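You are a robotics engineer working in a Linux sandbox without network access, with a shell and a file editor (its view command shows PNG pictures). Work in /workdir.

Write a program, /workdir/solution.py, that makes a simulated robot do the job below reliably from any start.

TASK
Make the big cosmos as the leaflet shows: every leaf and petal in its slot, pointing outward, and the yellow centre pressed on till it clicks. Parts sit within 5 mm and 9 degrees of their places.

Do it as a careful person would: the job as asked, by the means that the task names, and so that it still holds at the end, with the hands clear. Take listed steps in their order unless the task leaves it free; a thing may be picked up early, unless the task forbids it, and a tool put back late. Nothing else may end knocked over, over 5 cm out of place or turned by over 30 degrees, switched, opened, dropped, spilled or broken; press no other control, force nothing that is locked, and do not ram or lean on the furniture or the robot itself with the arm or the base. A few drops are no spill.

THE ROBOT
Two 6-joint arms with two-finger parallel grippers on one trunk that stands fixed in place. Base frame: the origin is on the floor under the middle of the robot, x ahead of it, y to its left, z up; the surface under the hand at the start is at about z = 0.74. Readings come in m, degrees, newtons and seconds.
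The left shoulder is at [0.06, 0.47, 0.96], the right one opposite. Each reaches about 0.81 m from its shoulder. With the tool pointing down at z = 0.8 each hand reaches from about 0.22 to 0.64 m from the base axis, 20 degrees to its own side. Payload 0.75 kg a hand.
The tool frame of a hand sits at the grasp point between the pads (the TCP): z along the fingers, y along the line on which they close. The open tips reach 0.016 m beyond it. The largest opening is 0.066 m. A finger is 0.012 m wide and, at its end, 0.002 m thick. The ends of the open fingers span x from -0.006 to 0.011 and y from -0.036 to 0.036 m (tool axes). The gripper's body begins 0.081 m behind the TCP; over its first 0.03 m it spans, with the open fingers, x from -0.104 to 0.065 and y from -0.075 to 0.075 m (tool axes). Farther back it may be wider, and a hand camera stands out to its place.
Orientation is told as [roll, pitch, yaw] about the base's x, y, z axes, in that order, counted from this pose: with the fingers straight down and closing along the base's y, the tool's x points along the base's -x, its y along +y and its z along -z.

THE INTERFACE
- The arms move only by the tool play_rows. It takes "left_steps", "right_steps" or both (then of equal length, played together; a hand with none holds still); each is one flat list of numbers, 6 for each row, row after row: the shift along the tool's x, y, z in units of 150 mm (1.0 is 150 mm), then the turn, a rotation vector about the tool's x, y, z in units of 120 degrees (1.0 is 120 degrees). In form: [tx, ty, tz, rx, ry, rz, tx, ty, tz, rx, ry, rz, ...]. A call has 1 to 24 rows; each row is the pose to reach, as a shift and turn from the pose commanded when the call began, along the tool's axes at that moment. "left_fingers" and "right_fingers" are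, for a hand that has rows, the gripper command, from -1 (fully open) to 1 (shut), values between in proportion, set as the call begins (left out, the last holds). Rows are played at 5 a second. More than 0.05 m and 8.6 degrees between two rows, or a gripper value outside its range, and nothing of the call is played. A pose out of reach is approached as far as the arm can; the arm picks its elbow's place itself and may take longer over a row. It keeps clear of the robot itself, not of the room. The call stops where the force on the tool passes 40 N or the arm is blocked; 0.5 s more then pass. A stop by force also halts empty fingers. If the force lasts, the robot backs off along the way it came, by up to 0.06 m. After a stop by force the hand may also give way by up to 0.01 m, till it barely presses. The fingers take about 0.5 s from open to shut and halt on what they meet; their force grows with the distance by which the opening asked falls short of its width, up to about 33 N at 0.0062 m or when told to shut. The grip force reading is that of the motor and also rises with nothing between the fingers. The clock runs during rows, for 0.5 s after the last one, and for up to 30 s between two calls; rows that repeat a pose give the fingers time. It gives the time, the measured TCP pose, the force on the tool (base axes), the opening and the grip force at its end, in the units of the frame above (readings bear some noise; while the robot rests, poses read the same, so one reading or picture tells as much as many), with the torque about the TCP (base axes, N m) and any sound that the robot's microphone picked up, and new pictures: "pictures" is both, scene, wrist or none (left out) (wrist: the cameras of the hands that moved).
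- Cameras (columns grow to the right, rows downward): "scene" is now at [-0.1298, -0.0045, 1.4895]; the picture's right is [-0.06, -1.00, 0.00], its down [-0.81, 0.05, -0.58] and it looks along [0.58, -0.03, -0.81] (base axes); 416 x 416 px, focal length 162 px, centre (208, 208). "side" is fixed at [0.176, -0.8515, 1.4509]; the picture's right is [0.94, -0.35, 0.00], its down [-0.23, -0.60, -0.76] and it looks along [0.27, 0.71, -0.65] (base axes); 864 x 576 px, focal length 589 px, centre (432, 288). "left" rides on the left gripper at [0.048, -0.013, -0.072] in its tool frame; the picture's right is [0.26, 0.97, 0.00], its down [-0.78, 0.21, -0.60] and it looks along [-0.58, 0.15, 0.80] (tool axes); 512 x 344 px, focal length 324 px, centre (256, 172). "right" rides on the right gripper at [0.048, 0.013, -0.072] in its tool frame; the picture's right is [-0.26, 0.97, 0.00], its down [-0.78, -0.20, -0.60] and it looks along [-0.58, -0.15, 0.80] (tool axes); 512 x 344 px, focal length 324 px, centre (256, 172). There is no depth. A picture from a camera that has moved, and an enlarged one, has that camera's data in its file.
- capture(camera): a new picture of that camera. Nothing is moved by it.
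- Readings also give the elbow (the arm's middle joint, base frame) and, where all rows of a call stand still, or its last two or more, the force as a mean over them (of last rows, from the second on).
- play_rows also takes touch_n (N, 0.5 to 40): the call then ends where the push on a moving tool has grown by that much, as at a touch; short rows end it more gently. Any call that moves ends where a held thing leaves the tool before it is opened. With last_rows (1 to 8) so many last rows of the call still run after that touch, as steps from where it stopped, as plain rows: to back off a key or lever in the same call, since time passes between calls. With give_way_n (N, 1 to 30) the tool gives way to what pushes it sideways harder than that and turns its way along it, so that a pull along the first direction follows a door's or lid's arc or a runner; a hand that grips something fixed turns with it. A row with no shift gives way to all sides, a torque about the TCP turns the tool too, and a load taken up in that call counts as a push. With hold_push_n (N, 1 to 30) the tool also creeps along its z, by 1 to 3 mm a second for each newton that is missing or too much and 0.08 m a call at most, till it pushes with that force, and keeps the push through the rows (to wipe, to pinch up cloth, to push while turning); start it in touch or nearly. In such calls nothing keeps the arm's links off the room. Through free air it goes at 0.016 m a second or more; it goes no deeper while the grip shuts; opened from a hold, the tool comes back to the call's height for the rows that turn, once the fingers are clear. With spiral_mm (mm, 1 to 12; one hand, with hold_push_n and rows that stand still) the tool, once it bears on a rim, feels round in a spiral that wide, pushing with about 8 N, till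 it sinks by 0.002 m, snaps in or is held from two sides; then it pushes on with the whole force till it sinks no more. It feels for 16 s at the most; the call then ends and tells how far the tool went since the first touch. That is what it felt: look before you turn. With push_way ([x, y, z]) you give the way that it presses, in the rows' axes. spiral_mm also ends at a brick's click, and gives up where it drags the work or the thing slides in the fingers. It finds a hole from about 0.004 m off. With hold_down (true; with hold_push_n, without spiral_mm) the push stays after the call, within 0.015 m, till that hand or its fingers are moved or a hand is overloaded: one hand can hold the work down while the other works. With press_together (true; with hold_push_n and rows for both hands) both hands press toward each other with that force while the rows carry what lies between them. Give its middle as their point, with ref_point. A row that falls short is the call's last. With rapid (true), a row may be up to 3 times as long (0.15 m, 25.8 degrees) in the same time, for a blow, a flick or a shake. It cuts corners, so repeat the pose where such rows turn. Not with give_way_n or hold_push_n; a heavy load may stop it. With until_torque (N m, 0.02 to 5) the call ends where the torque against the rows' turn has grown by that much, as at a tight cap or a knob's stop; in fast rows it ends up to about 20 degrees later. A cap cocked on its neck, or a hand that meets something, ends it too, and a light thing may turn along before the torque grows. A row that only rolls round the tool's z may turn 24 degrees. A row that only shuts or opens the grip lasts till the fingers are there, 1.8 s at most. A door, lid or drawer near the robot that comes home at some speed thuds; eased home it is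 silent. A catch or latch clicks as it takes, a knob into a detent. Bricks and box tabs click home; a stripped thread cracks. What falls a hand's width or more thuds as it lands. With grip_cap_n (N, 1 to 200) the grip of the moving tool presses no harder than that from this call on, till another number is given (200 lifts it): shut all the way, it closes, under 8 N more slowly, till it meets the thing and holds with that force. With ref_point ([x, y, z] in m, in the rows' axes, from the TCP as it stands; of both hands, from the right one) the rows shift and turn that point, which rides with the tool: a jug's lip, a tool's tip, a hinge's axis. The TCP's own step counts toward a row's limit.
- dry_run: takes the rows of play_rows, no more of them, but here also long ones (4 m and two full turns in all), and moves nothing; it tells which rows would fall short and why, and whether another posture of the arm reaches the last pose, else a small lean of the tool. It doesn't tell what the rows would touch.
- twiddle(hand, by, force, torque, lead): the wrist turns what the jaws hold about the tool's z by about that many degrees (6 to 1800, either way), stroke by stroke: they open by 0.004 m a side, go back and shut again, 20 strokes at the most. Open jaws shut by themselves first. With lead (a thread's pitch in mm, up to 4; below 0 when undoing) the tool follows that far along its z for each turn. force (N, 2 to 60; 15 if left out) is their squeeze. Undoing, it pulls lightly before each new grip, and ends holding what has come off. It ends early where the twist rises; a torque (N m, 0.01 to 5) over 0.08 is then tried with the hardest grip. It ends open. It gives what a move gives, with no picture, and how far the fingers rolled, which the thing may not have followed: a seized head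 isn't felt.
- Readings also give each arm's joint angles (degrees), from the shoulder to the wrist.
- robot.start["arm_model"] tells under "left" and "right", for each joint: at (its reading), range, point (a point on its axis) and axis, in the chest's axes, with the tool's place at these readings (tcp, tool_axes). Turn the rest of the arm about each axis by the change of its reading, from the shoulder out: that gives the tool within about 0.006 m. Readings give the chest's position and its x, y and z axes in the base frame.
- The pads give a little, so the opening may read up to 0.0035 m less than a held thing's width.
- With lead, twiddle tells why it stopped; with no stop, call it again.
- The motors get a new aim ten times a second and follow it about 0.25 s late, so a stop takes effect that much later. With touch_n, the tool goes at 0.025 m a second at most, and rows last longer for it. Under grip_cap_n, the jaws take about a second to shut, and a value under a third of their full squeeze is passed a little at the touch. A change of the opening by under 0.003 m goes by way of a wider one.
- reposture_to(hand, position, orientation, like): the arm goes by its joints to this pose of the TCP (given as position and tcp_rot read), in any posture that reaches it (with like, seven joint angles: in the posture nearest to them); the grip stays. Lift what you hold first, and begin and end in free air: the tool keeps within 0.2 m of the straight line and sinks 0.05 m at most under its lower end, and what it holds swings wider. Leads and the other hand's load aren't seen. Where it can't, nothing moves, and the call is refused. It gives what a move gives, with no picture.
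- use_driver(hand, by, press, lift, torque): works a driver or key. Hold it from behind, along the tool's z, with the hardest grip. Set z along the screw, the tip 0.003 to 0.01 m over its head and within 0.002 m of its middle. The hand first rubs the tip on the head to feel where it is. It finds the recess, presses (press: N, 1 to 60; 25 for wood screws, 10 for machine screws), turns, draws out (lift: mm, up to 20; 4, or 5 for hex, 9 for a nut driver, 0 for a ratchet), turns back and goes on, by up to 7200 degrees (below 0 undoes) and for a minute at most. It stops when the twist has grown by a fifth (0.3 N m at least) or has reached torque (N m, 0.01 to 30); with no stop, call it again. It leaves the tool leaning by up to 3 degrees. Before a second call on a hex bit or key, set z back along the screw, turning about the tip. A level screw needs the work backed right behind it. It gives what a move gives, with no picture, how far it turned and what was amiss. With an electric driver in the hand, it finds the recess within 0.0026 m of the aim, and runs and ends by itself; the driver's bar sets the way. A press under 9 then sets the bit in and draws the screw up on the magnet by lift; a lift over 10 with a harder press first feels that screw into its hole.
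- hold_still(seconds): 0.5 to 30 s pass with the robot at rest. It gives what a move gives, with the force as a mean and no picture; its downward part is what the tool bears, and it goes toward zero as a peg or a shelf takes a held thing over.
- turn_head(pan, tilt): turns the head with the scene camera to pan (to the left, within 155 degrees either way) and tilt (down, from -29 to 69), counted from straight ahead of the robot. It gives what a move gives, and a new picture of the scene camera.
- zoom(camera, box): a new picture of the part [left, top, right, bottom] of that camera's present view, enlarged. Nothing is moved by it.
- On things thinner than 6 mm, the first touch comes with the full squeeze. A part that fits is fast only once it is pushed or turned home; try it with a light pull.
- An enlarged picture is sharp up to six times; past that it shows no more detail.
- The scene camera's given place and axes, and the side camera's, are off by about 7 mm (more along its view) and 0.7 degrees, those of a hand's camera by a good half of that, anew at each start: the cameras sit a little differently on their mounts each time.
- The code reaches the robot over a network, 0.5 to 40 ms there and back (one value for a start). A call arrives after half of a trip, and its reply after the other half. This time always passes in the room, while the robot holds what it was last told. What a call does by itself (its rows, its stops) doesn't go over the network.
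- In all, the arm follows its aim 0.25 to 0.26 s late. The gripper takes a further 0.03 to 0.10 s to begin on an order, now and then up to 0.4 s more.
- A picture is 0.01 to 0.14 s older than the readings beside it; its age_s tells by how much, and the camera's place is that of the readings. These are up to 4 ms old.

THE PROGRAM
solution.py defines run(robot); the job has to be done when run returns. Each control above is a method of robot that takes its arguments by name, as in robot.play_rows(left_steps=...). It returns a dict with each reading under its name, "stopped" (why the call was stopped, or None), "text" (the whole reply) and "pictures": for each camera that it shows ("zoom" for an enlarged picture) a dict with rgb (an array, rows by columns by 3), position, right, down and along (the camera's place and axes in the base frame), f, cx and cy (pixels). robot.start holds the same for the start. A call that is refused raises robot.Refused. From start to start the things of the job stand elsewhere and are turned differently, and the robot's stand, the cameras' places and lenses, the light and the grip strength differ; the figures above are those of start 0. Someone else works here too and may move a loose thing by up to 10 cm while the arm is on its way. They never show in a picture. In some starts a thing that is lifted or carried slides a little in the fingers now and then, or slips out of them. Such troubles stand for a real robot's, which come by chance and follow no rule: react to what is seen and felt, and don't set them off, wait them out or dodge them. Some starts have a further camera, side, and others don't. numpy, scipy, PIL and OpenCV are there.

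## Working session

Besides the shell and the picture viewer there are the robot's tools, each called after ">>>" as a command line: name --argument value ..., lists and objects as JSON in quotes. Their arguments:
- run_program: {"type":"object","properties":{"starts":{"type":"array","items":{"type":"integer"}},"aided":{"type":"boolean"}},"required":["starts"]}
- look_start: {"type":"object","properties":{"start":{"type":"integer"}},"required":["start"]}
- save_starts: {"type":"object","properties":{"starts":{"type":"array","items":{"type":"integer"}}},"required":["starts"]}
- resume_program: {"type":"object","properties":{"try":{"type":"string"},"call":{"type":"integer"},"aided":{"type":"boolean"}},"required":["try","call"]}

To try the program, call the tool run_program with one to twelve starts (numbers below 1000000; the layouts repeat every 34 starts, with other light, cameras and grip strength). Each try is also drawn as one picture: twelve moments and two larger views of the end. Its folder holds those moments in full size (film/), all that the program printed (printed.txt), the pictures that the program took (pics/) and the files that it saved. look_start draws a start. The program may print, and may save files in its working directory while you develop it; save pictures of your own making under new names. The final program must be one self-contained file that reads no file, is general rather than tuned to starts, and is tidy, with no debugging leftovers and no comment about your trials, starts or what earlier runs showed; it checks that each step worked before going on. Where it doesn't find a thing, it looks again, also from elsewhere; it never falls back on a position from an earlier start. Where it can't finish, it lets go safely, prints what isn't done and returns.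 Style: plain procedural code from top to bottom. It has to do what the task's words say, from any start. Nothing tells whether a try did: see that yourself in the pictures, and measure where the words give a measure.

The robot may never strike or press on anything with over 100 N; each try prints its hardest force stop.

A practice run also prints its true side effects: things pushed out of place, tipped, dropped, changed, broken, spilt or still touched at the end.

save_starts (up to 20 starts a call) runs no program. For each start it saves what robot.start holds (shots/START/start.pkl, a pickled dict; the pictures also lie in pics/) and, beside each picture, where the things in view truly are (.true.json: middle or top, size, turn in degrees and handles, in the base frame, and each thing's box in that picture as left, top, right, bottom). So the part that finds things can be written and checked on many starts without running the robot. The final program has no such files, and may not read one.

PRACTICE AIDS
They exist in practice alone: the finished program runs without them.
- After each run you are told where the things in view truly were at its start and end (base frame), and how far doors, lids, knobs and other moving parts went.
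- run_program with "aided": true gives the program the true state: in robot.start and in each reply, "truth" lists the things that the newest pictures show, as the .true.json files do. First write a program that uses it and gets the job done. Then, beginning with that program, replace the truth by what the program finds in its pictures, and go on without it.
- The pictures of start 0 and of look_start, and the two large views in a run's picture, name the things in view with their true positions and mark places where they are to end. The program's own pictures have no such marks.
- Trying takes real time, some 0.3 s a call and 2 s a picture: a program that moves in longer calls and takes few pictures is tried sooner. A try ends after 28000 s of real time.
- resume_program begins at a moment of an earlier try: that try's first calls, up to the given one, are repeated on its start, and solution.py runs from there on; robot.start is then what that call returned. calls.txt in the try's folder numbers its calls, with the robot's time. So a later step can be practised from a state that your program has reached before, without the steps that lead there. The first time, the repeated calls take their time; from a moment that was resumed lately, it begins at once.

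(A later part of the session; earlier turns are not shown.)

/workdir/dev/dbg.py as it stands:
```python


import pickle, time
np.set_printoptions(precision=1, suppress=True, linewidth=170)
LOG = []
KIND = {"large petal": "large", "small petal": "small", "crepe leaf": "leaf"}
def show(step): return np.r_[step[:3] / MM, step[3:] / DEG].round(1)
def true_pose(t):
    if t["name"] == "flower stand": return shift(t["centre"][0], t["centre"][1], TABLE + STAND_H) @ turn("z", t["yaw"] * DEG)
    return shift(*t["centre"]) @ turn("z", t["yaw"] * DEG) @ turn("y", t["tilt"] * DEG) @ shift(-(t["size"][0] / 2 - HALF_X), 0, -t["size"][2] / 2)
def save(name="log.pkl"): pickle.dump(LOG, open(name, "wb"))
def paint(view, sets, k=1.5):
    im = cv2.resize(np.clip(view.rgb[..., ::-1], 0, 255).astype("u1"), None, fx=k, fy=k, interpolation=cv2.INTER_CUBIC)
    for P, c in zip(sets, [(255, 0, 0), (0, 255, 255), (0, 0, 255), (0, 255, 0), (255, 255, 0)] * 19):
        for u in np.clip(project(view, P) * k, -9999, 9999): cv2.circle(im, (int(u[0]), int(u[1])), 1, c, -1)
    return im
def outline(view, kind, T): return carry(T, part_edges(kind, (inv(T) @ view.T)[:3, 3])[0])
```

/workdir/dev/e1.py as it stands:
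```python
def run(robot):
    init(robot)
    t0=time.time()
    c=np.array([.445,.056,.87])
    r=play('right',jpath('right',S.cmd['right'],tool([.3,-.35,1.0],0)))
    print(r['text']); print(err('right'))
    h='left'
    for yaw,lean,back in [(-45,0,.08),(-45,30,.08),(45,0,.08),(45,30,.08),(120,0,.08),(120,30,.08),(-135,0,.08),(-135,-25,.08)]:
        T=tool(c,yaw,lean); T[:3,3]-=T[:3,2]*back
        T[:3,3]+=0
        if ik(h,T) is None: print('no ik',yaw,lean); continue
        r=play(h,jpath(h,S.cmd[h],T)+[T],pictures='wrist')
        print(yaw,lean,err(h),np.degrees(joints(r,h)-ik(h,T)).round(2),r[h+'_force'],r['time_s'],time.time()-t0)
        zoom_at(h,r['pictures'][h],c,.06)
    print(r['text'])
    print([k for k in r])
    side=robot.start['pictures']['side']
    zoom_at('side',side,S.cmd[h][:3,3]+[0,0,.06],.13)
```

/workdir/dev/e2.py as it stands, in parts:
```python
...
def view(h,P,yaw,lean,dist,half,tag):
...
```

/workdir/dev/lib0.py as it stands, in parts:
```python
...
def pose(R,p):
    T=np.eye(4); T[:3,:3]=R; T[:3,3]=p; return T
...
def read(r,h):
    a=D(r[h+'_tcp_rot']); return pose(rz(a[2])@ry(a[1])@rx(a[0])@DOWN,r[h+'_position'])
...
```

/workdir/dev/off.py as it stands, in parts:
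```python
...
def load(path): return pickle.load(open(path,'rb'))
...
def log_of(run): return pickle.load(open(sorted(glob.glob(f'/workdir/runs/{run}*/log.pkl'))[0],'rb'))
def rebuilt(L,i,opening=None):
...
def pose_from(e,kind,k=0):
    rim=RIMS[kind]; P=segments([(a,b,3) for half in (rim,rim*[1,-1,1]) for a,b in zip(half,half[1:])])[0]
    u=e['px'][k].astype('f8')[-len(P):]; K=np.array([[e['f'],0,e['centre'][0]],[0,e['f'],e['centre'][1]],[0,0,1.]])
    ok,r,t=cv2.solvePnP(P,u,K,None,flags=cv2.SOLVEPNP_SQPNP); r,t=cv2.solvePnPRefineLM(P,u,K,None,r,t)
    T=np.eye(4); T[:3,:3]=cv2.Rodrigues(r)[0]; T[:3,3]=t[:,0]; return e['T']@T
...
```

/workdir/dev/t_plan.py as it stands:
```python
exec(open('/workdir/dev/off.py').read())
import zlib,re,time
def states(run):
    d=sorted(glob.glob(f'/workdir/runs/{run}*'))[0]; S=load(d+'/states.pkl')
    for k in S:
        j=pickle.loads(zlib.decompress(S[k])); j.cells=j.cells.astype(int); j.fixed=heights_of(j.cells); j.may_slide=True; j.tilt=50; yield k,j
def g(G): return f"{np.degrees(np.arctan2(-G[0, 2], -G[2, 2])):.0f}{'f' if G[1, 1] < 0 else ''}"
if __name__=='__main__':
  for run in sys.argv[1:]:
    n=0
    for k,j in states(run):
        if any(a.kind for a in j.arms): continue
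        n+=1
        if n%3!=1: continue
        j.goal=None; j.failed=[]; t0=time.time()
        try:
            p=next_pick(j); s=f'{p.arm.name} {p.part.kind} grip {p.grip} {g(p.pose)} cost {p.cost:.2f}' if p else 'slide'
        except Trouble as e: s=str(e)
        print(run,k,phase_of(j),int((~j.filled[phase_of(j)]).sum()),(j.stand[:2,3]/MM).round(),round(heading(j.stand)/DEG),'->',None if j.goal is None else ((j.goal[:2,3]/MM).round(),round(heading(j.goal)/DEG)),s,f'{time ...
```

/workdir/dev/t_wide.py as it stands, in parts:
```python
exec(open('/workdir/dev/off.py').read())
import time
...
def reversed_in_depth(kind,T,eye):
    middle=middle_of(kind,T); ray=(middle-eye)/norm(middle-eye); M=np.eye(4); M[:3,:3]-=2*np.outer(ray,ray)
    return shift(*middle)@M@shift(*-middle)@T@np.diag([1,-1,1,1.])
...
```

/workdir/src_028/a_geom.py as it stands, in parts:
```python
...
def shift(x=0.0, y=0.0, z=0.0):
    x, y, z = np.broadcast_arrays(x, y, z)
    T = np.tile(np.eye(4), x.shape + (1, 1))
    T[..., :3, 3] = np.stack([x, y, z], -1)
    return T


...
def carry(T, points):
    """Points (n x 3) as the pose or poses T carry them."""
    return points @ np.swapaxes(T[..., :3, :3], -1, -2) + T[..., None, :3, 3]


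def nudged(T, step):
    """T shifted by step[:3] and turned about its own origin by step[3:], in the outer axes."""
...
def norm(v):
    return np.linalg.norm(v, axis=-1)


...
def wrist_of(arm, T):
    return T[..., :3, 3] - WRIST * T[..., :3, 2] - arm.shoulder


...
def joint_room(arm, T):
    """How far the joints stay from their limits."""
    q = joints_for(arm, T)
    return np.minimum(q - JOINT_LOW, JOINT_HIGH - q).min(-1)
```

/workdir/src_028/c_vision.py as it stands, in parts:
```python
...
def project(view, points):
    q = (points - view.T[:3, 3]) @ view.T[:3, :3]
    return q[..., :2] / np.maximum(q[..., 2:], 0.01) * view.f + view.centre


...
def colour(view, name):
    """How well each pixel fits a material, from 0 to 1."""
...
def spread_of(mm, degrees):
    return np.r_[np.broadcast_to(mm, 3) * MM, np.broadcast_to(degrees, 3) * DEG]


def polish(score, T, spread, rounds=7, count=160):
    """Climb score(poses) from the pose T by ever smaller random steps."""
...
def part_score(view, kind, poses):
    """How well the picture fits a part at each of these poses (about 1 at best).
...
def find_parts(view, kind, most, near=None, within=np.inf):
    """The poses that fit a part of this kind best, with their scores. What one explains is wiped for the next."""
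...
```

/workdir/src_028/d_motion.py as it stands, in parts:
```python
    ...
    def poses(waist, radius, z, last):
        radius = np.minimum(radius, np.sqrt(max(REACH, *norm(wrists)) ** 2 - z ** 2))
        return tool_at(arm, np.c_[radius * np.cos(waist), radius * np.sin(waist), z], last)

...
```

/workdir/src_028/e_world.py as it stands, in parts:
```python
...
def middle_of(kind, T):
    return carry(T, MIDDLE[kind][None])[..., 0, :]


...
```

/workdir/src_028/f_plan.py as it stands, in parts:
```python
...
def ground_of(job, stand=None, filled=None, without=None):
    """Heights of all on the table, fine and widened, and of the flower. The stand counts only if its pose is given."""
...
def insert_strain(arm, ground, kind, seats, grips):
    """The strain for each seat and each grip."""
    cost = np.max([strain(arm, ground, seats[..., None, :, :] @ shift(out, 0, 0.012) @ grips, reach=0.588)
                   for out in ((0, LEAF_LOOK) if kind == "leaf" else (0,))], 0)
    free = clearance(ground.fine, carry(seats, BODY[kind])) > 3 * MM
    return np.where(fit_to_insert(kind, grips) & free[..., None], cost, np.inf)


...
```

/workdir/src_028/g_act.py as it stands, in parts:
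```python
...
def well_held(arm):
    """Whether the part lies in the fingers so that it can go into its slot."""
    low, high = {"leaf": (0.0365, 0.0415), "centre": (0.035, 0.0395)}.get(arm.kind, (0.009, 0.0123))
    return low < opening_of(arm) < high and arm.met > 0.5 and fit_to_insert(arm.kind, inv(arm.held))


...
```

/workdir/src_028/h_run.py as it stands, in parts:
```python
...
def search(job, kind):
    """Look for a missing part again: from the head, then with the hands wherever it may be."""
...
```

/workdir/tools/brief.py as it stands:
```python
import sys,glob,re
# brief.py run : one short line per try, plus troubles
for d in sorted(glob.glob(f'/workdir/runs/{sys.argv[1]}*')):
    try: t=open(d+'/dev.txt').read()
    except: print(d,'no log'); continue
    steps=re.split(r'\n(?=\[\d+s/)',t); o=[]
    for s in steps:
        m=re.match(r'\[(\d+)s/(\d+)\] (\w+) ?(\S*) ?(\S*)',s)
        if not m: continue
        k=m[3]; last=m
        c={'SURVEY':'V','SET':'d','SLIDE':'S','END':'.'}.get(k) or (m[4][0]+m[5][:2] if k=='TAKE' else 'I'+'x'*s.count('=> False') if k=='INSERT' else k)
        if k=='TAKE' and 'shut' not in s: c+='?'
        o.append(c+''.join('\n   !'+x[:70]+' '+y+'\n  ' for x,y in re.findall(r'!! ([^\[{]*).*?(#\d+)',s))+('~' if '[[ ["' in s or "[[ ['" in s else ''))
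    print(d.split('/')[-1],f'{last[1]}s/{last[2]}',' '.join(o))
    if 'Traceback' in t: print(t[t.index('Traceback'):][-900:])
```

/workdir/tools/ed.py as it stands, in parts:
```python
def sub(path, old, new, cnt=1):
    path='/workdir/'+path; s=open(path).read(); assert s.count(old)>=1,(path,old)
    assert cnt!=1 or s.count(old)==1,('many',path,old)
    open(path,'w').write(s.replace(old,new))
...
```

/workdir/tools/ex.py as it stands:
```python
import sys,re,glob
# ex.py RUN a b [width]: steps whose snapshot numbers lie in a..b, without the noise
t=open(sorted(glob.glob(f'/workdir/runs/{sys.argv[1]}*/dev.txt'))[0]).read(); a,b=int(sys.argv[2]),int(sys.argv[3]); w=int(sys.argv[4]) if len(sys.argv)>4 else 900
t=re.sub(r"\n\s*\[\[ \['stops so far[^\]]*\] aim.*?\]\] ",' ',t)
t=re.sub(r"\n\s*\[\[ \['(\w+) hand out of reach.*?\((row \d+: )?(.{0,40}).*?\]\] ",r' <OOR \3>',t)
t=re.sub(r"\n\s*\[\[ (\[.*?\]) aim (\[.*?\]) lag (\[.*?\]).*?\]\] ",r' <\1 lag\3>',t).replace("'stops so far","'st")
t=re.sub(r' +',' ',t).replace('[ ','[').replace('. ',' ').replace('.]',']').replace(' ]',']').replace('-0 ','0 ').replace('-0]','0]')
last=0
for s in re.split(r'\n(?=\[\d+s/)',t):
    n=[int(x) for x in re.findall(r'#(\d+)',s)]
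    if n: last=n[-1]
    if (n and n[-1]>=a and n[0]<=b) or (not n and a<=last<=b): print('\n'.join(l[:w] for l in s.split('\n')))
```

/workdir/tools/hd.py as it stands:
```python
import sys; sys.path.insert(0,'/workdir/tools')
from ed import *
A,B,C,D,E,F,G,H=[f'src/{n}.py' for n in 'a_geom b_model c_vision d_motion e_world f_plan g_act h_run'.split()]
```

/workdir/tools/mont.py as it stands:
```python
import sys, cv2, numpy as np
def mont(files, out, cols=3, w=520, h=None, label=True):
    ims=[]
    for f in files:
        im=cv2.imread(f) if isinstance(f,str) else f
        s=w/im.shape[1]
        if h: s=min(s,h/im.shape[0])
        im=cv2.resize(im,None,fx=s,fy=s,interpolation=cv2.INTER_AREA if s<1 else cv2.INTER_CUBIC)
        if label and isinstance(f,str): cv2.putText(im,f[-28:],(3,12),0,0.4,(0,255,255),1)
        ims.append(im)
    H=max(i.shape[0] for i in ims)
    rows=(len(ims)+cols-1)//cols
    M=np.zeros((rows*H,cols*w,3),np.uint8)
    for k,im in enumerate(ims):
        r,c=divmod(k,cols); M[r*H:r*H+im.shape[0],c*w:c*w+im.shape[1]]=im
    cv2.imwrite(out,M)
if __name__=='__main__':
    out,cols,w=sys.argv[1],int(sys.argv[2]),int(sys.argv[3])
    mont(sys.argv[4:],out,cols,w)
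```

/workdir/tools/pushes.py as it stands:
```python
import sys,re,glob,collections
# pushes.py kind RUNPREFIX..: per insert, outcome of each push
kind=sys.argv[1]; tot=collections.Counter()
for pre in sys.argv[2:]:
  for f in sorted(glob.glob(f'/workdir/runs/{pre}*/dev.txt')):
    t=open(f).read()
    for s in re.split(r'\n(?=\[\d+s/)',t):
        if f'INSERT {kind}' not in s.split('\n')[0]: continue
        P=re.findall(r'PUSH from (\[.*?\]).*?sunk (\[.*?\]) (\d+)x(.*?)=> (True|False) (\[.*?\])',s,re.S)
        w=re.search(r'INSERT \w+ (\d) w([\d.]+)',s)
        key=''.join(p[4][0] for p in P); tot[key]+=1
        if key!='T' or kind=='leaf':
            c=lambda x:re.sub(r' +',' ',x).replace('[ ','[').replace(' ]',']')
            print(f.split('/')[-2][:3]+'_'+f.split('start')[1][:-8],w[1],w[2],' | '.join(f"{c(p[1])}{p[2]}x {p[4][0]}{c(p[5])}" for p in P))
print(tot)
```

View /workdir/tmp/a.png

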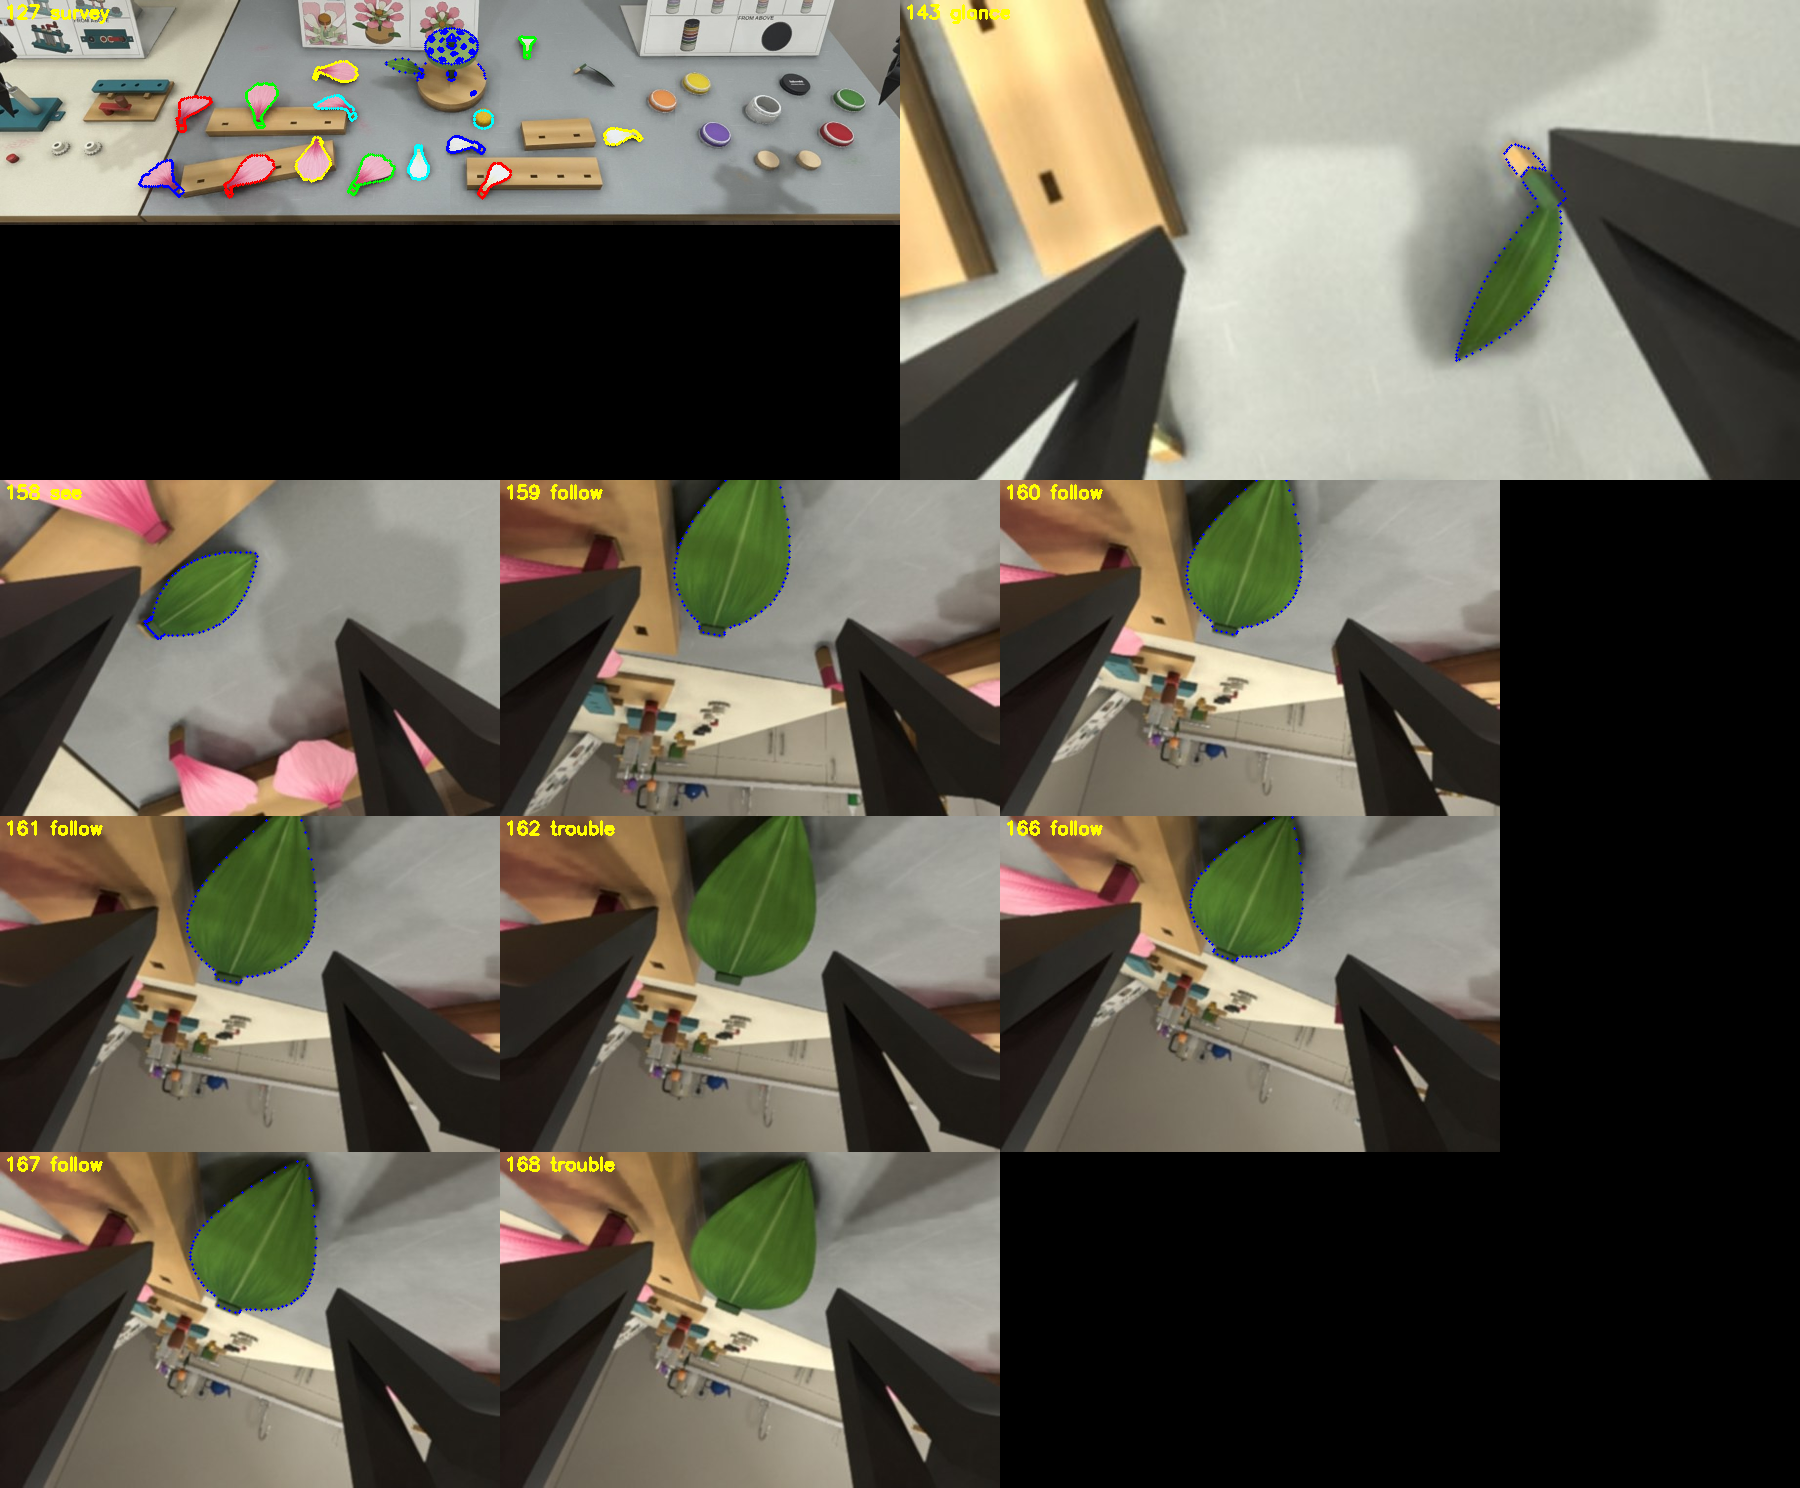

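```bash
cd /workdir; cat > dev/t_dark.py <<'EOF'
exec(open('/workdir/dev/off.py').read())
L=log_of('028_start51'); v=rebuilt(L,127)
u=project(v,np.array([[.6,-.32,.76]]))[0].astype(int); print(u)
c=v.rgb[u[1]-40:u[1]+40,u[0]-60:u[0]+60]
ims=[cv2.resize(np.clip(c[...,::-1]*k,0,255).astype('u1'),None,fx=5,fy=5,interpolation=0) for k in (1,2.5)]+[cv2.resize((colour(v,n)[u[1]-40:u[1]+40,u[0]-60:u[0]+60,None].repeat(3,2)*255).astype('u1'),None,fx=5,fy=5,interpolation=0) for n in ('leaf',)]
mont(ims,'/workdir/tmp/a.png',3,600)
m=(v.light<-1.2)[u[1]-40:u[1]+40,u[0]-60:u[0]+60]
for n in ('red','blue','light'): print(n,np.percentile(getattr(v,n)[u[1]-40:u[1]+40,u[0]-60:u[0]+60][m],[10,50,90])*100)
print(c[m].mean(0),[round(s,2) for T,s in find_parts(v,'leaf',3,np.array([.6,-.32]),.08)])
EOF
python dev/t_dark.py; F='s/held #[0-9]+ [0-9.]+ d \[[^]]*\]//g; s/stand #[0-9]+ [0-9.]+ \[[^]]*\]//g; s/\{[^}]*\}//'; python tools/ex.py 028_start39 274 290 500 | sed -E "$F" | cut -c1-330; grep -a -B2 "held thing left" runs/028_start42/dev.txt | cut -c1-300
```

```text
[1094  137]
red [-16.6 -13.7  -8.8]
blue [-16.4 -15.1 -12.6]
light [-126.1 -123.1 -120.5]
[31.5 39.6 32.4] []
[1993s/1274] SURVEY #274 stand [491 15] 167 sm0.97 ce0.76 @882
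[1995s/1274] TAKE right small [432 -177] up[-56 -58 58] grip8 -34[-1.5 0 20] askew0 cost0.43 w0.491 see #275 [0.95] [-5 3 1 2 0 2] fol #276 0.92 [1 -1 -1 0 0 0] fol #277 0.85 [0 0 1 0 0 0] 
 !! something is in the right hand's way [0.95]  #278at [-5.8 3.1 -7.4] 
 !! the right arm was stopped: stopped in row 1 (right hand): the force on the tool passed its limit at 47 N (the readings are from after the stop); the commanded pose is now the measured one [0.95]  #279
[2033s/1302] SURVEY #280 stand [491 15] 167 sm0.91 ce0.78 @901
[2039s/1302] TAKE right small [432 -177] up[-56 -58 57] grip8 -34[-1.5 0 20] askew12 cost1.22 w0.464 see #281 [0.97] [-4 2 2 2 -1 1] fol #282 0.9 [1 0 -1 0 1 1] fol #283 0.9 [0 0 0 0 0 0] 
 !! something is in the right hand's way [0.97]  #284at [-6.1 3.1 -6.4] 
[2073s/1333] SURVEY #285 stand [491 15] 167 sm0.85 ce0.77 @919
[2076s/1333] TAKE right small [432 -177] up[-57 -58 57] grip6 -24[-2 0 20] askew0 cost1.89 w0.459 see #286 [0.94] [-3 1 2 2 -1 1] fol #287 0.9 [1 1 -1 0 1 1] fol #288 0.89 [0 0 0 0 0 0] at [-0.4 -0.3 0.7] shut11.0 held #289 0.85 -22[-3 0.1 21.1] d [-1 -0.4 2.2 -2] @933
[2100s/1355] SET DOWN risk0.0 [375 -275 742] 90 @941
[2125s/1375] TAKE right small [375 -275] up[-52 0 85] grip8 -34[-1.5 0 20] askew0 cost0.19 w0.372 see #290 [1.01, 0.32] [2 0 6 0 0 0] fol #291 0.89 [-4 1 -4 1 -1 0] fol #292 0.9 [0 0 0 0 0 0] at [-0.7 -0.5 -0.7] shut10.9 held #293 0.95 -33[-1.7 0 20.8] d [-0.5 0 0.2 -0.7] @953
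[745s/463] SET DOWN risk0.0 [475. 325. 741.] 90  @269
[764s/478] SLIDE to [384.  29.] -115 stand #69 0.92 [ 1.  -3.2 -5.1  0.1] tw[-4.6  1.4 -1.5] stand #70 0.81 [ 6.9  0.4  9.9 -0. ] tw[-4.4  1.7 -1.4] at [-0.7  0.6 -0.9] shut15.7 
  !! the right arm was stopped: stopped in row 8 (right hand): the held thing left the tool; the commanded pose is now the measured one [1.02] {'stand': 0.81, 'part': 0.77, 'track': 2.1} #71
```

View /workdir/tmp/a.png

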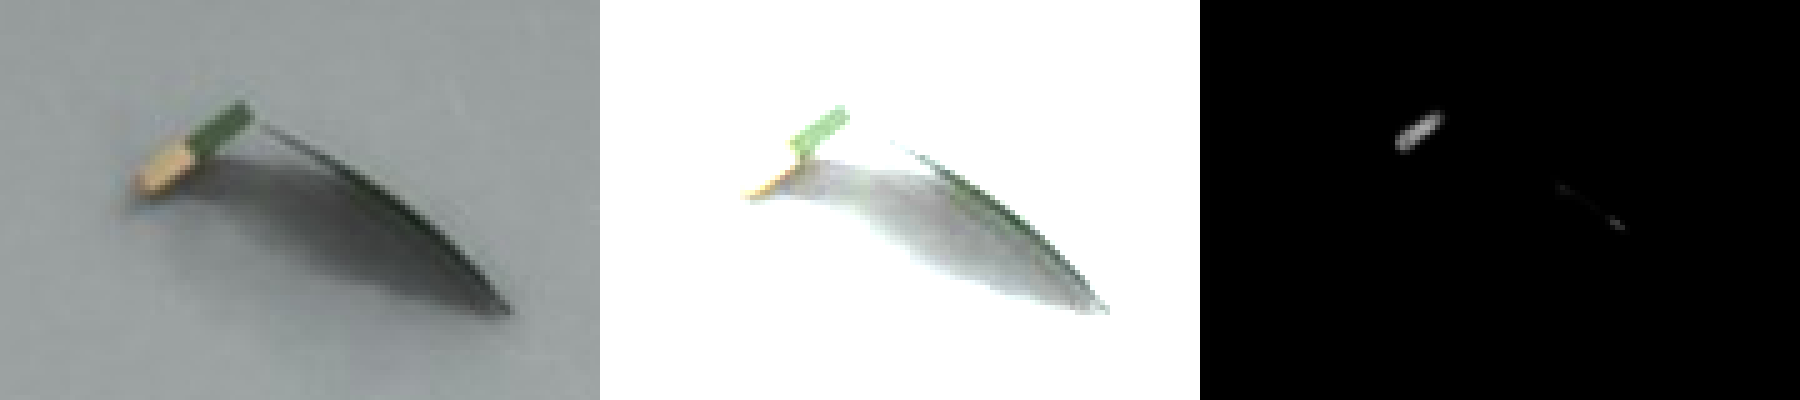

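```bash
cd /workdir; python tools/pushes.py large 028 | cut -c1-330; python tools/pushes.py small 028 | cut -c1-330; python tools/brief.py 028_start50 | cut -c1-1500 | head -30
```

```text
028_34 4 0.583 [-0.6 0.1 -1.5]4x F[-0.4 -0.2 -1.5] | [1. 1. -5.2]3x T[0.5 -1.5 -15.9]
028_34 6 0.563 
028_35 0 0.542 
028_35 3 0.538 [-1.1 1.3 -0.1]4x F[-1. 1.4 -1.2] | [0.6 -0. 0.4]7x F[0.7 1.2 0.3] | [-1.3 0.4 -1.8]3x T[-1.7 0.6 -14.1]
028_36 2 0.560 
028_36 2 0.565 [-1.9 -0.9 -0.3]3x F[-2.6 -1.3 -0.6] | [0.3 0.2 -5.2]6x T[-0.7 -0.8 -15.]
028_38 2 0.543 [-0.3 -1. 0.5]2x F[0.3 -1.9 0.2] | [-1.3 0.8 -3.3]2x T[-0.7 -0.6 -13.9]
028_50 0 0.512 [0.7 -0.9 1.]3x F[2.8 0.1 0.9] | [-1.8 -0.4 -1.1]7x T[-1.5 0.3 -13.4]
028_50 1 0.519 [0.5 -0.5 1.]2x F[2.9 -1.4 0.9] | [-1.5 0.4 -2.4]3x T[4.2 0.6 -11.6]
028_50 7 0.533 [-0.4 -0.2 0.8]3x F[1.5 2.1 0.8] | [-0.6 0.7 1.2]3x F[-0.7 2.1 1.1] | [-2.3 0.1 -2.]4x T[-1.5 0.6 -13.8]
028_50 2 0.545 [-0.6 -1. 0.8]2x F[-0.1 -1.7 0.5] | [-0.2 -1.5 1.4]4x F[0. -1.4 1.] | [-2.4 -0.6 -0.6]2x F[-2.3 -0.3 -1.5] | [2.7 -1.1 1.1]2x F[3. -1.8 1.3] | [-1.3 1.1 1.4]3x F[-0.7 -0.7 0.7] | [-0.7 -2.7 1.3]2x F[0. -4.7 1.] | [-4.2 0.1 0.4]2x T[-3.1 -1.1 -12.7]
028_52 4 0.530 
028_52 5 0.530 
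028_52 3 0.555 
028_52 6 0.556 [-0.8 -0.2 1.2]3x F[-0.1 -1.6 1.1] | [-2.3 0.2 -1.8]1x T[-2.1 -1.4 -13.2]
028_52 4 0.507 
028_52 5 0.503 
028_52 3 0.551 
028_52 4 0.507 
028_52 5 0.502 
028_52 3 0.552 
028_52 4 0.508 
028_52 5 0.501 
028_52 3 0.553 
028_52 4 0.508 
028_52 5 0.501 
028_52 3 0.553 
028_52 4 0.507 
028_52 5 0.501 
028_52 3 0.552 
028_52 4 0.507 
028_52 5 0.501 
028_52 3 0.552 
028_52 4 0.507 
028_52 5 0.502 
028_52 3 0.552 
Counter({'T': 61, '': 27, 'FT': 6, 'FFT': 2, 'FFFFFFT': 1})
028_39 1 0.446 [-0. 0.1 1.8]4x F[5.1 0.2 1.] | [-1.5 -0. -1.7]4x F[1.2 -1.6 -9.3]
028_39 4 0.563 
028_39 2 0.546 [-1.1 -1. 2.3]3x F[-1.1 -2. 1.8] | [-2.5 0.5 -2.8]2x T[-2.5 -0.9 -11.8]
028_42 3 0.555 [-1.2 -1. 3.1]2x F[-4.4 -1. 1.6] | [-1.8 -0.3 -0.7]3x T[-1.3 0.4 -13.4]
028_50 1 0.550 [-0.6 -0.1 1.2]3x F[0.4 1.7 1.3] | [-2.4 0.8 -0.3]5x T[-2.1 0.7 -12.6]
028_50 2 0.557 [-2.4 -1. 0.1]3x F[-0.5 -0.8 -0.2] | [-1.7 -0. -6.3]2x T[0. -1.2 -12.4]
028_50 4 0.554 [-1. -0.4 -0.4]7x F[-0.6 -0.2 -1.2] | [0.9 0.1 1.3]4x F[3.7 -0.6 1.1] | [-1.2 -0.5 -0.3]7x F[-1. -0.3 -0.9] | [2.9 0.1 0.9]5x F[4.3 -0.5 1.] | [-2. 0.7 -1.2]3x T[-0.6 0.9 -13.]
028_51 0 0.449 [-1.2 0.9 -0.3]2x F[-0.6 1.4 -0.5] | [0. 0.2 1.]4x F[4.3 1.6 0.3] | [-2.7 -0.9 -3.9]1x T[-1.5 -0.1 -13.5]
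Counter({'T': 24, 'FT': 4, 'FF': 1, '': 1, 'FFFFT': 1, 'FFT': 1})
028_start50 2377s/1587 V S V rle I S V rle Ixxx d rle I V lla d lla d~ lla d lsm d lsm d lla d S V lla Ix lla Ix lla Ixx lla Ixxxxxx lla I lla I lla I SEARCH V S V lla I V lsm Ix rsm d rsm d rsm d rsm d rsm d rsm I lsm Ix S V rsm Ixxxx rce d~ S V rsm I V rce I~ V .
```

```bash
cd /workdir; grep -a -E "TAKE right small|SET DOWN" runs/028_start50/dev.txt | tail -16 | sed -E 's/fol #[0-9]+ [0-9.]+ \[[^]]*\]//g; s/ +/ /g' | cut -c1-300; python tools/ex.py 028_start35 181 254 400 | grep -E "TAKE|SET DOWN|!!" | sed -E 's/fol #[0-9]+ [0-9.]+ \[[^]]*\]//g; s/\{[^}]*\}//; s/ +/ /g' | cut -c1-260
```

```text
[738s/451] SET DOWN risk0.0 [400. 225. 762.] 90 @302
[785s/485] SET DOWN risk0.0 [625. 425. 741.] 90 @324
[1666s/1062] TAKE right small [ 406. -447.] up[-71 1 70] grip8 -34[-1.5 0. 20. ] askew0 cost0.41 w0.344 see #250 [0.98] [-6. 10. 1. 2. 1. 0.] at [ 0.6 -0.7 0.6] shut10.9 held #253 0.98 -33[-1.4 -0. 19.6] d [ 0.2 0.1 0.4 -0.5] @801
[1691s/1084] SET DOWN risk0.0 [ 475. -250. 742.] 0 @809
[1712s/1099] TAKE right small [ 475. -250.] up[-52 0 85] grip8 -34[-1.5 0. 20. ] askew0 cost0.42 w0.473 see #254 [1.01] [ 1. 2. 2. -0. -0. 0.] at [ 0.4 -0.3 0.2] shut10.9 held #257 0.88 -31[-1.7 -0.1 19.8] d [-0.6 -0.1 0.5 -2.7] @821
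[1735s/1115] SET DOWN risk0.0 [ 475. -250. 742.] 0 @828
[1749s/1128] TAKE right small [ 475. -250.] up[-52 0 85] grip8 -34[-1.5 0. 20. ] askew0 cost0.42 w0.473 see #258 [1.0] [ 1. 2. 4. -0. 0. 0.] at [0. 0.3 1.2] shut10.5 held #261 0.88 -34[-1. -0.1 19.5] d [0.3 0.2 0.5 0.1] @842
[1773s/1145] SET DOWN risk0.0 [ 475. -250. 742.] 0 @849
[1790s/1157] TAKE right small [ 475. -250.] up[-52 0 85] grip8 -34[-1.5 0. 20. ] askew0 cost0.42 w0.473 see #262 [1.0] [-1. 3. 4. 0. 0. 0.] at [0.8 0.9 0.1] shut10.5 held #265 1.0 -33[-2.4 -0. 19.4] d [-0.4 0. 0.2 -0.7] @861
[1812s/1173] SET DOWN risk0.0 [ 475. -250. 742.] 0 @868
[1826s/1186] TAKE right small [ 475. -250.] up[-52 0 85] grip8 -34[-1.5 0. 20. ] askew0 cost0.42 w0.473 see #266 [1.01] [ 1. 4. 4. 0. 0. -0.] at [1.1 0.9 0.4] shut10.4 held #269 0.9 -34[-2.3 0. 18.8] d [-0.2 -0.1 -0.1 -0. ] @881
[1847s/1203] SET DOWN risk0.0 [ 475. -250. 742.] 0 @888
[1864s/1215] TAKE right small [ 475. -250.] up[-52 0 85] grip8 -34[-1.5 0. 20. ] askew0 cost0.42 w0.473 see #270 [1.0] [ 4. 4. 2. 0. -2. 0.] at [-0.7 -0.3 -0.8] shut10.7 held #273 0.88 -34[-1.5 -0.2 19.7] d [-0.9 0.2 -1.1 0.2] @900
[2066s/1344] TAKE right small [ 420. -345.] up[-2 -6 99] grip8 -34[-1.5 0. 20. ] askew0 cost0.21 w0.282 see #300 [0.97] [-7. 0. 2. 3. 1. -0.] 
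[2210s/1448] SET DOWN risk0.0 
[2265s/1490] TAKE right small [ 740. -339.] up[-73 -3 67] grip6 -24[-2. 0. 20.] askew10 cost0.64 w0.583 see #332 [0.83] [-2. -3. -2. -1. 7. -0.] at [-0. 0.1 1.5] shut10.9 held #335 0.88 -23[-0.2 -0. 19.1] d [ 0.9 -0.1 -0.2 0.4] @1118
[1464s/917] TAKE left large [675 604] up[25 0 -96] grip29 120f[-2.6 0 10.9] askew0 cost5.43 w0.522 see #181 [0.96] [-4 -7 -1 -1 0 0] at [-0.9 -0.4 0.8] shut11.3 held #184 0.78 120f[-2.9 -0.5 11.1] d [0 -0.6 0.7 0.3] @617
[1495s/945] SET DOWN risk3.5 [500 250 741] 60
[1620s/1012] TAKE left large [476 238] up[26 -13 -95] grip21 -140f[1.6 0 16.9] askew0 cost2.44 w0.469 see #189 [0.81] [2 -4 4 6 8 10] @654
[1636s/1029] TAKE left large [470 237] up[19 3 -98] grip21 -140f[1.6 0 16.9] askew0 cost2.26 w0.450 see #190 [0.55] [9 -9 3 6 4 2] 
 !! the large part was lost from sight [0.55] #191
[1673s/1050] TAKE left large [479 238] up[32 -5 -94] grip22 -165[0.6 0 16.3] askew0 cost5.32 w0.469 see #193 [0.91] [4 -3 10 2 1 13] at [-0.4 0.9 -0.2] shut11.2 held #196 0.91 -166[1.3 -0.1 18.7] d [0.6 0 -2.3 0.4] @678
[1702s/1076] SET DOWN risk3.1 <['heard: thud'] lag[0 -0.1 0.1 -0.7 -0.2 0.9]>[475 275 741] -60
[1745s/1100] TAKE left large [474 275] up[-45 0 89] grip4 -14[-2.4 0 20] askew0 cost0.11 w0.508 see #198 [1.0] [37 -95 -25 146 82 0] @694
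[1760s/1114] TAKE left large [535 166] up[25 0 -96] grip24 170[-0.4 0 15.1] askew0 cost5.14 w0.580 see #199 [1.0] [-13 -5 -10 0 0 0] 
 !! something is in the left hand's way [1.0] #202at [3 -0.7 5.7] 
[1820s/1137] TAKE right small [360 -120] up[-52 10 84] grip14 -78[2.5 0 18.4] askew0 cost1.66 w0.525 see #204 [0.99] [1 3 4 -1 2 1] at [-0.1 0.6 -0.3] shut11.3 held #208 0.66 -80[3.2 -0.1 17] d [-1.2 1.1 -2.1 2.1] @730
[1863s/1182] SET DOWN risk0.0 <["stopped in row 5 (right hand): the force on the tool changed by as much as was asked; the commanded pose now lies on the row's line, as far along as the tool got"] lag[-0.9 1.8 -0.4 -1.1 -0.8 2]>[300 -500 742] -90 @739
[1896s/1204] TAKE left large [547 169] up[25 0 -96] grip25 170f[-0.4 0 15.1] askew0 cost5.98 w0.582 see #209 [0.82] [-18 -3 2 1 2 0] at [-0.9 0.4 -0.6] shut10.7 held #212 0.83 170f[-1.4 -0.3 14.9] d [-0.4 0 -0.6 0.3] @755
[1926s/1230] SET DOWN risk3.5 <[] lag[-0.5 2.2 -0.5 -0.6 0 -1.1]> <['heard: thud'] lag[0 0.2 0 -0.2 0.1 -0.3]>[475 350 741] 30
[2026s/1300] TAKE left large [541 364] up[31 21 -92] grip24 170[-0.4 0 15.1] askew0 cost5.32 w0.545 see #217 [0.83] [13 4 4 1 5 3] at [0.2 0.4 0.8] shut11.1 held #220 0.79 168[0.1 -0.1 14.7] d [-0.6 0 1.4 1.5] @805
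[2052s/1325] SET DOWN risk3.5 [475 300 741] -60
[2098s/1351] TAKE left large [477 258] up[29 -92 -23] grip52 77f[56.8 -15.4 43.2] askew0 cost4.60 w0.335 see #222 [0.85] [32 20 -47 26 -46 -10] @821
[2111s/1364] TAKE left large [464 247] up[39 -29 -86] grip50 77[56.8 -15.4 43.2] askew20 cost4.99 w0.282 see #223 [0.84] [24 25 -5 -81 102 -11] @823
[2121s/1371] TAKE left large [468 248] up[-49 -52 68] grip2 -7[-3.8 0 19.2] askew0 cost0.44 w0.325 see #224 [0.85] [28 25 -32 -1 0 0] 
 !! the large part was lost from sight [0.85] #225
[2155s/1396] TAKE left large [477 259] up[30 -91 -24] grip52 77f[56.8 -15.4 43.2] askew0 cost5.19 w0.336 see #227 [0.87] [22 24 0 -66 48 -8] @837
[2169s/1409] TAKE left large [468 248] up[-56 -52 64] grip4 -14[-2.4 0 20] askew0 cost0.54 w0.333 see #228 [0.85] [28 24 -32 3 2 0] 
 !! the large part was lost from sight [0.85] #229
[2278s/1482] TAKE left large [479 257] up[31 -37 -87] grip26 145[-1.5 0 13] askew0 cost5.85 w0.479 see #234 [0.76] [12 12 -8 6 8 8] at [0.1 -0.3 -0.3] shut10.9 held #238 0.73 143[-1.2 0.1 12.5] d [-0.1 -0.1 0.5 2.1] @884
[2305s/1516] SET DOWN risk3.9 [475 450 741] -90
[2369s/1570] TAKE left large [453 377] up[29 -2 -95] grip25 170f[-0.4 0 15.1] askew0 cost5.41 w0.411 see #243 [0.78] [16 12 -15 -2 0 0] at [-0.3 0.3 -0.4] shut10.9 held #246 0.74 170f[-1 0.1 15.1] d [-0.3 0.2 -0.4 -0.1] @930
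[2388s/1590] SET DOWN risk3.5 <['heard: thud'] lag[0.5 0.2 -0.1 0.2 -0.5 0.6]>[475 450 741] -90
[2410s/1607] TAKE left large [485 373] up[29 -2 -95] grip25 170f[-0.4 0 15.1] askew0 cost5.36 w0.447 see #248 [0.73] [-9 -2 6 -2 5 1] at [-0.4 0.9 0.1] shut10.3 held #252 0.88 170f[-1.4 0 14.8] d [-0.2 0 0.1 0.2] @956
[2431s/1629] SET DOWN risk3.5 <['heard: thud'] lag[0.2 -0.1 -0.1 0.1 -0.2 0.1]>[475 450 741] -90
[2455s/1646] TAKE left large [465 475] up[-46 -17 86] grip6 -24[-2 0 20] askew0 cost0.04 w0.448 see #254 [0.99] [-3 0 2 -2 0 0] at [1.2 0.3 0.3] shut10.9 held #257 1.0 -24[-0.4 0.5 18.5] d [0.7 -0.7 -1.5 0.4] @981
```

```bash
cd /workdir; cat > dev/t_ll.py <<'EOF'
exec(open('/workdir/dev/t_plan.py').read().split("if __name__")[0])
np.set_printoptions(precision=3)
S=dict(states('028_start50'))
for k in (821,842,861,900):
    j=S[k]; arm=[a for a in j.arms if a.kind][0]; kind=arm.kind
    seats=j.stand@SEATS[kind][~j.filled[kind]]; G=np.stack([GRIPS[kind].poses[8],inv(arm.held)])
    print(k,well_held(arm),j.goal is None,insert_strain(arm,ground_of(j),kind,seats,G).T.tolist(),norm(wrist_of(arm,seats[:,None]@shift(0,0,.012)@G)).T,joint_room(arm,seats[:,None]@shift(0,0,.012)@G).T/DEG)
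EOF
python dev/t_ll.py
```

```text
821 True True [[inf, inf, 0.32064539583747587, inf], [inf, inf, inf, inf]] [[0.766 0.635 0.588 0.677]
 [0.759 0.639 0.596 0.678]] [[-10.326  -4.782  12.425  -4.782]
 [ -8.462  -4.782   8.963  -4.782]]
842 True True [[inf, inf, 0.32064539583747587, inf], [inf, inf, inf, inf]] [[0.766 0.635 0.588 0.677]
 [0.765 0.635 0.588 0.677]] [[-10.326  -4.782  12.425  -4.782]
 [-10.254  -4.782  12.204  -4.782]]
861 True True [[inf, inf, 0.32064539583747587, inf], [inf, inf, inf, inf]] [[0.766 0.635 0.588 0.677]
 [0.764 0.636 0.59  0.677]] [[-10.326  -4.782  12.425  -4.782]
 [ -9.554  -4.782  11.62   -4.782]]
900 True True [[inf, inf, 0.32064539583747587, inf], [inf, inf, 0.304228748180435, inf]] [[0.766 0.635 0.588 0.677]
 [0.767 0.634 0.586 0.678]] [[-10.326  -4.782  12.425  -4.782]
 [-10.644  -4.782  12.821  -4.782]]
```

```bash
cd /workdir; cp tools/hd.py tmp/e1.py; cat >> tmp/e1.py <<'EOF'
sub(C, '''def fit_part(views, kind, T, spread,''', '''def reversed_in_depth(kind, T, eye):
    """The pose in which a part looks much as it does at T, but with near and far exchanged."""
    middle = middle_of(kind, T)
    ray = (middle - eye) / norm(middle - eye)
    return (np.eye(4) - 2 * np.outer(np.r_[ray, 0], np.r_[ray, -ray @ middle])) @ T @ np.diag([1, -1, 1, 1])


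def fit_any_way_up(view, kind, T):
    """The pose T, or one that looks alike but fits plainly better: a part that has fallen may lean on anything."""
    def rated(pose, met):
        height = carry(pose, BODY[kind])[:, 2].min() - TABLE
        return pose, met + 0.5 * part_score(view, kind, pose[None])[0] - 5 * max(abs(height - 0.012) - 0.022, 0)

    eye, pivot = view.T[:3, 3], shift(*MIDDLE[kind])
    T, met = fit_part([view], kind, T, spread_of(1, 2), (1.5, 0.8, 0.8))
    fits = [rated(T, met + 0.06)]
    for start in (T, reversed_in_depth(kind, T, eye)) * 5 * (met < 0.85):
        step = np.r_[(middle_of(kind, T) - eye) * RANDOM.normal(0, 0.07), RANDOM.normal(0, 7 * DEG, 3)]
        start = polish(lambda poses: part_score(view, kind, poses @ inv(pivot)), nudged(start @ pivot, step),
                       spread_of(3, 5), 6, 120)[0]
        fits.append(rated(*fit_part([view], kind, start @ inv(pivot), spread_of(8, 8), (3, 2.5, 1.5, 1.2, 0.8, 0.8))))
    return max(fits, key=lambda fit: fit[1])[0]


def fit_part(views, kind, T, spread,''')
EOF
python tmp/e1.py; cat > dev/t_any.py <<'EOF'
exec(open('/workdir/dev/off.py').read())
import re,time,collections
cnt=collections.Counter()
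for run in sys.argv[1:]:
  for d in sorted(glob.glob(f'/workdir/runs/{run}*')):
    if not glob.glob(d+'/log.pkl'): continue
    L=load(d+'/log.pkl')
    for s in re.split(r'\n(?=\[\d+s/)',open(d+'/dev.txt').read()):
        m=re.search(r'TAKE (\w+) (large|small|leaf) .*?see #(\d+)',s,re.S)
        if not m: continue
        kind,i=m[2],int(m[3]); fol=re.findall(r'fol #(\d+)',s); ok='shut' in s and '!!' not in s
        v=rebuilt(L,i); T0=pose_from(L[i],kind); t=time.time(); T=fit_any_way_up(v,kind,T0)
        ref=pose_from(L[int(fol[-1])],kind) if ok else None
        ch=norm(gap(T0,T)[3:])/DEG; dz=(middle_of(kind,T)-middle_of(kind,T0))[2]/MM
        if ok:
            e0,e1=(norm(gap(X,ref)[3:])/DEG for X in (T0,T)); p0,p1=(norm((X@HEAD-ref@HEAD)[:3,3])/MM for X in (T0,T))
            cnt['n']+=1; cnt['e0']+=e0; cnt['e1']+=e1; cnt['p0']+=p0; cnt['p1']+=p1
        if ch>10 or abs(dz)>12: print(d.split('/')[-1],i,kind,'up',(T0[2,:3]*100).astype(int),'->',(T[2,:3]*100).astype(int),f'ch{ch:.0f} dz{dz:.0f}',f'OK err {e0:.0f}->{e1:.0f} pos {p0:.0f}->{p1:.0f}' if ok else 'lost' if 'lost from' in s else 'other',flush=True)
print(cnt)
EOF
(python dev/t_any.py 028_start3 028_start40 > tmp/o1 2>&1 &) ; python dev/t_any.py 028_start42 028_start5 > tmp/o2 2>&1; sleep 20; cat tmp/o1 tmp/o2 | cut -c1-150
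```

```text
028_start35 151 large up [-35 -15  92] -> [-46   0  88] ch13 dz-1 other
028_start35 190 large up [  9  11 -98] -> [-11  26 -95] ch15 dz5 lost
028_start35 222 large up [ 39 -29 -86] -> [ 44 -40 -79] ch8 dz16 other
028_start35 223 large up [-49 -52  68] -> [ 45 -40 -79] ch124 dz2 other
028_start35 224 large up [-51 -50  68] -> [ 43 -41 -79] ch125 dz2 lost
028_start35 227 large up [-56 -52  64] -> [ 44 -41 -79] ch124 dz4 other
028_start35 228 large up [-51 -52  67] -> [ 43 -41 -79] ch124 dz-2 lost
028_start36 80 large up [-46  20  86] -> [-27   1  96] ch17 dz-5 other
028_start40 62 leaf up [-43 -61  66] -> [ 59 -70 -38] ch96 dz8 other
028_start40 63 leaf up [-57 -62  53] -> [ 62 -69 -34] ch96 dz15 lost
028_start40 66 leaf up [-55 -58  59] -> [ 57 -71 -38] ch98 dz6 other
028_start40 67 leaf up [-55 -70  44] -> [ 58 -71 -37] ch90 dz-6 lost
028_start40 70 leaf up [-43 -64  62] -> [ 56 -72 -39] ch93 dz6 other
028_start40 71 leaf up [-47 -66  57] -> [ 58 -71 -38] ch92 dz8 lost
028_start40 74 leaf up [-49 -62  60] -> [ 59 -71 -37] ch95 dz7 other
028_start40 75 leaf up [-70 -58  40] -> [ 60 -70 -36] ch99 dz-6 other
028_start40 76 leaf up [-65 -64  40] -> [ 58 -71 -37] ch94 dz-15 lost
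028_start40 79 leaf up [-53 -58  60] -> [ 57 -71 -39] ch98 dz4 other
028_start40 80 leaf up [-56 -62  53] -> [ 59 -71 -37] ch96 dz8 lost
028_start40 83 leaf up [-44 -62  63] -> [ 61 -69 -35] ch95 dz10 other
028_start40 84 leaf up [-43 -63  63] -> [ 52 -72 -44] ch94 dz6 lost
028_start40 87 leaf up [-43 -70  55] -> [ 60 -70 -36] ch89 dz13 other
028_start40 88 leaf up [-61 -60  49] -> [ 60 -70 -36] ch97 dz10 lost
028_start40 92 leaf up [-49 -60  61] -> [ 57 -72 -38] ch96 dz3 other
028_start40 93 leaf up [-44 -63  63] -> [ 58 -71 -38] ch93 dz12 lost
028_start40 96 leaf up [ -8 -17  98] -> [ 39 -76 -50] ch118 dz-14 lost
028_start40 170 leaf up [-38 -18  90] -> [-52   1  85] ch14 dz3 other
028_start40 230 leaf up [-44  19  87] -> [-51   2  85] ch11 dz1 OK err 14->4 pos 6->8
028_start50 91 large up [-27   3  96] -> [-49   4  86] ch14 dz3 OK err 13->1 pos 15->9
028_start51 39 leaf up [-54  61  57] -> [ 48  42 -76] ch117 dz5 other
028_start51 40 leaf up [-49  58  64] -> [ 48  44 -75] ch118 dz-5 lost
028_start51 43 leaf up [ 39  28 -87] -> [ 43  39 -80] ch8 dz17 other
028_start51 44 leaf up [ 35  28 -89] -> [ 51  43 -73] ch17 dz5 other
028_start51 55 leaf up [-47  48  73] -> [ 49  44 -74] ch124 dz-1 lost
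028_start51 61 leaf up [-51  42  74] -> [ 50  43 -74] ch129 dz3 lost
028_start51 71 leaf up [-68 -22  68] -> [ 59 -32 -73] ch148 dz2 other
028_start51 72 leaf up [-69 -30  64] -> [ 60 -30 -73] ch144 dz-8 lost
028_start51 75 leaf up [-61 -23  75] -> [ 60 -30 -73] ch149 dz6 other
028_start51 76 leaf up [-70 -25  65] -> [ 61 -30 -73] ch148 dz-1 lost
028_start51 79 leaf up [-64 -21  73] -> [ 60 -30 -73] ch150 dz7 other
028_start51 80 leaf up [-68 -29  66] -> [ 60 -30 -73] ch145 dz-5 lost
028_start51 83 leaf up [-65 -22  72] -> [ 60 -30 -73] ch149 dz2 other
028_start51 84 leaf up [-71 -25  64] -> [ 59 -31 -73] ch147 dz-6 lost
028_start51 119 leaf up [ 40 -90 -10] -> [-20 -97   1] ch36 dz1 other
028_start51 120 leaf up [ 32 -94 -10] -> [-13 -99   0] ch27 dz5 other
028_start51 173 leaf up [-36  -5  92] -> [-52  -2  85] ch10 dz11 OK err 13->3 pos 16->13
Counter({'p0': np.float64(606.2305279765492), 'p1': np.float64(581.9190612421095), 'e0': np.float64(210.33935412996325), 'e1': np.float64(159.53346544
```

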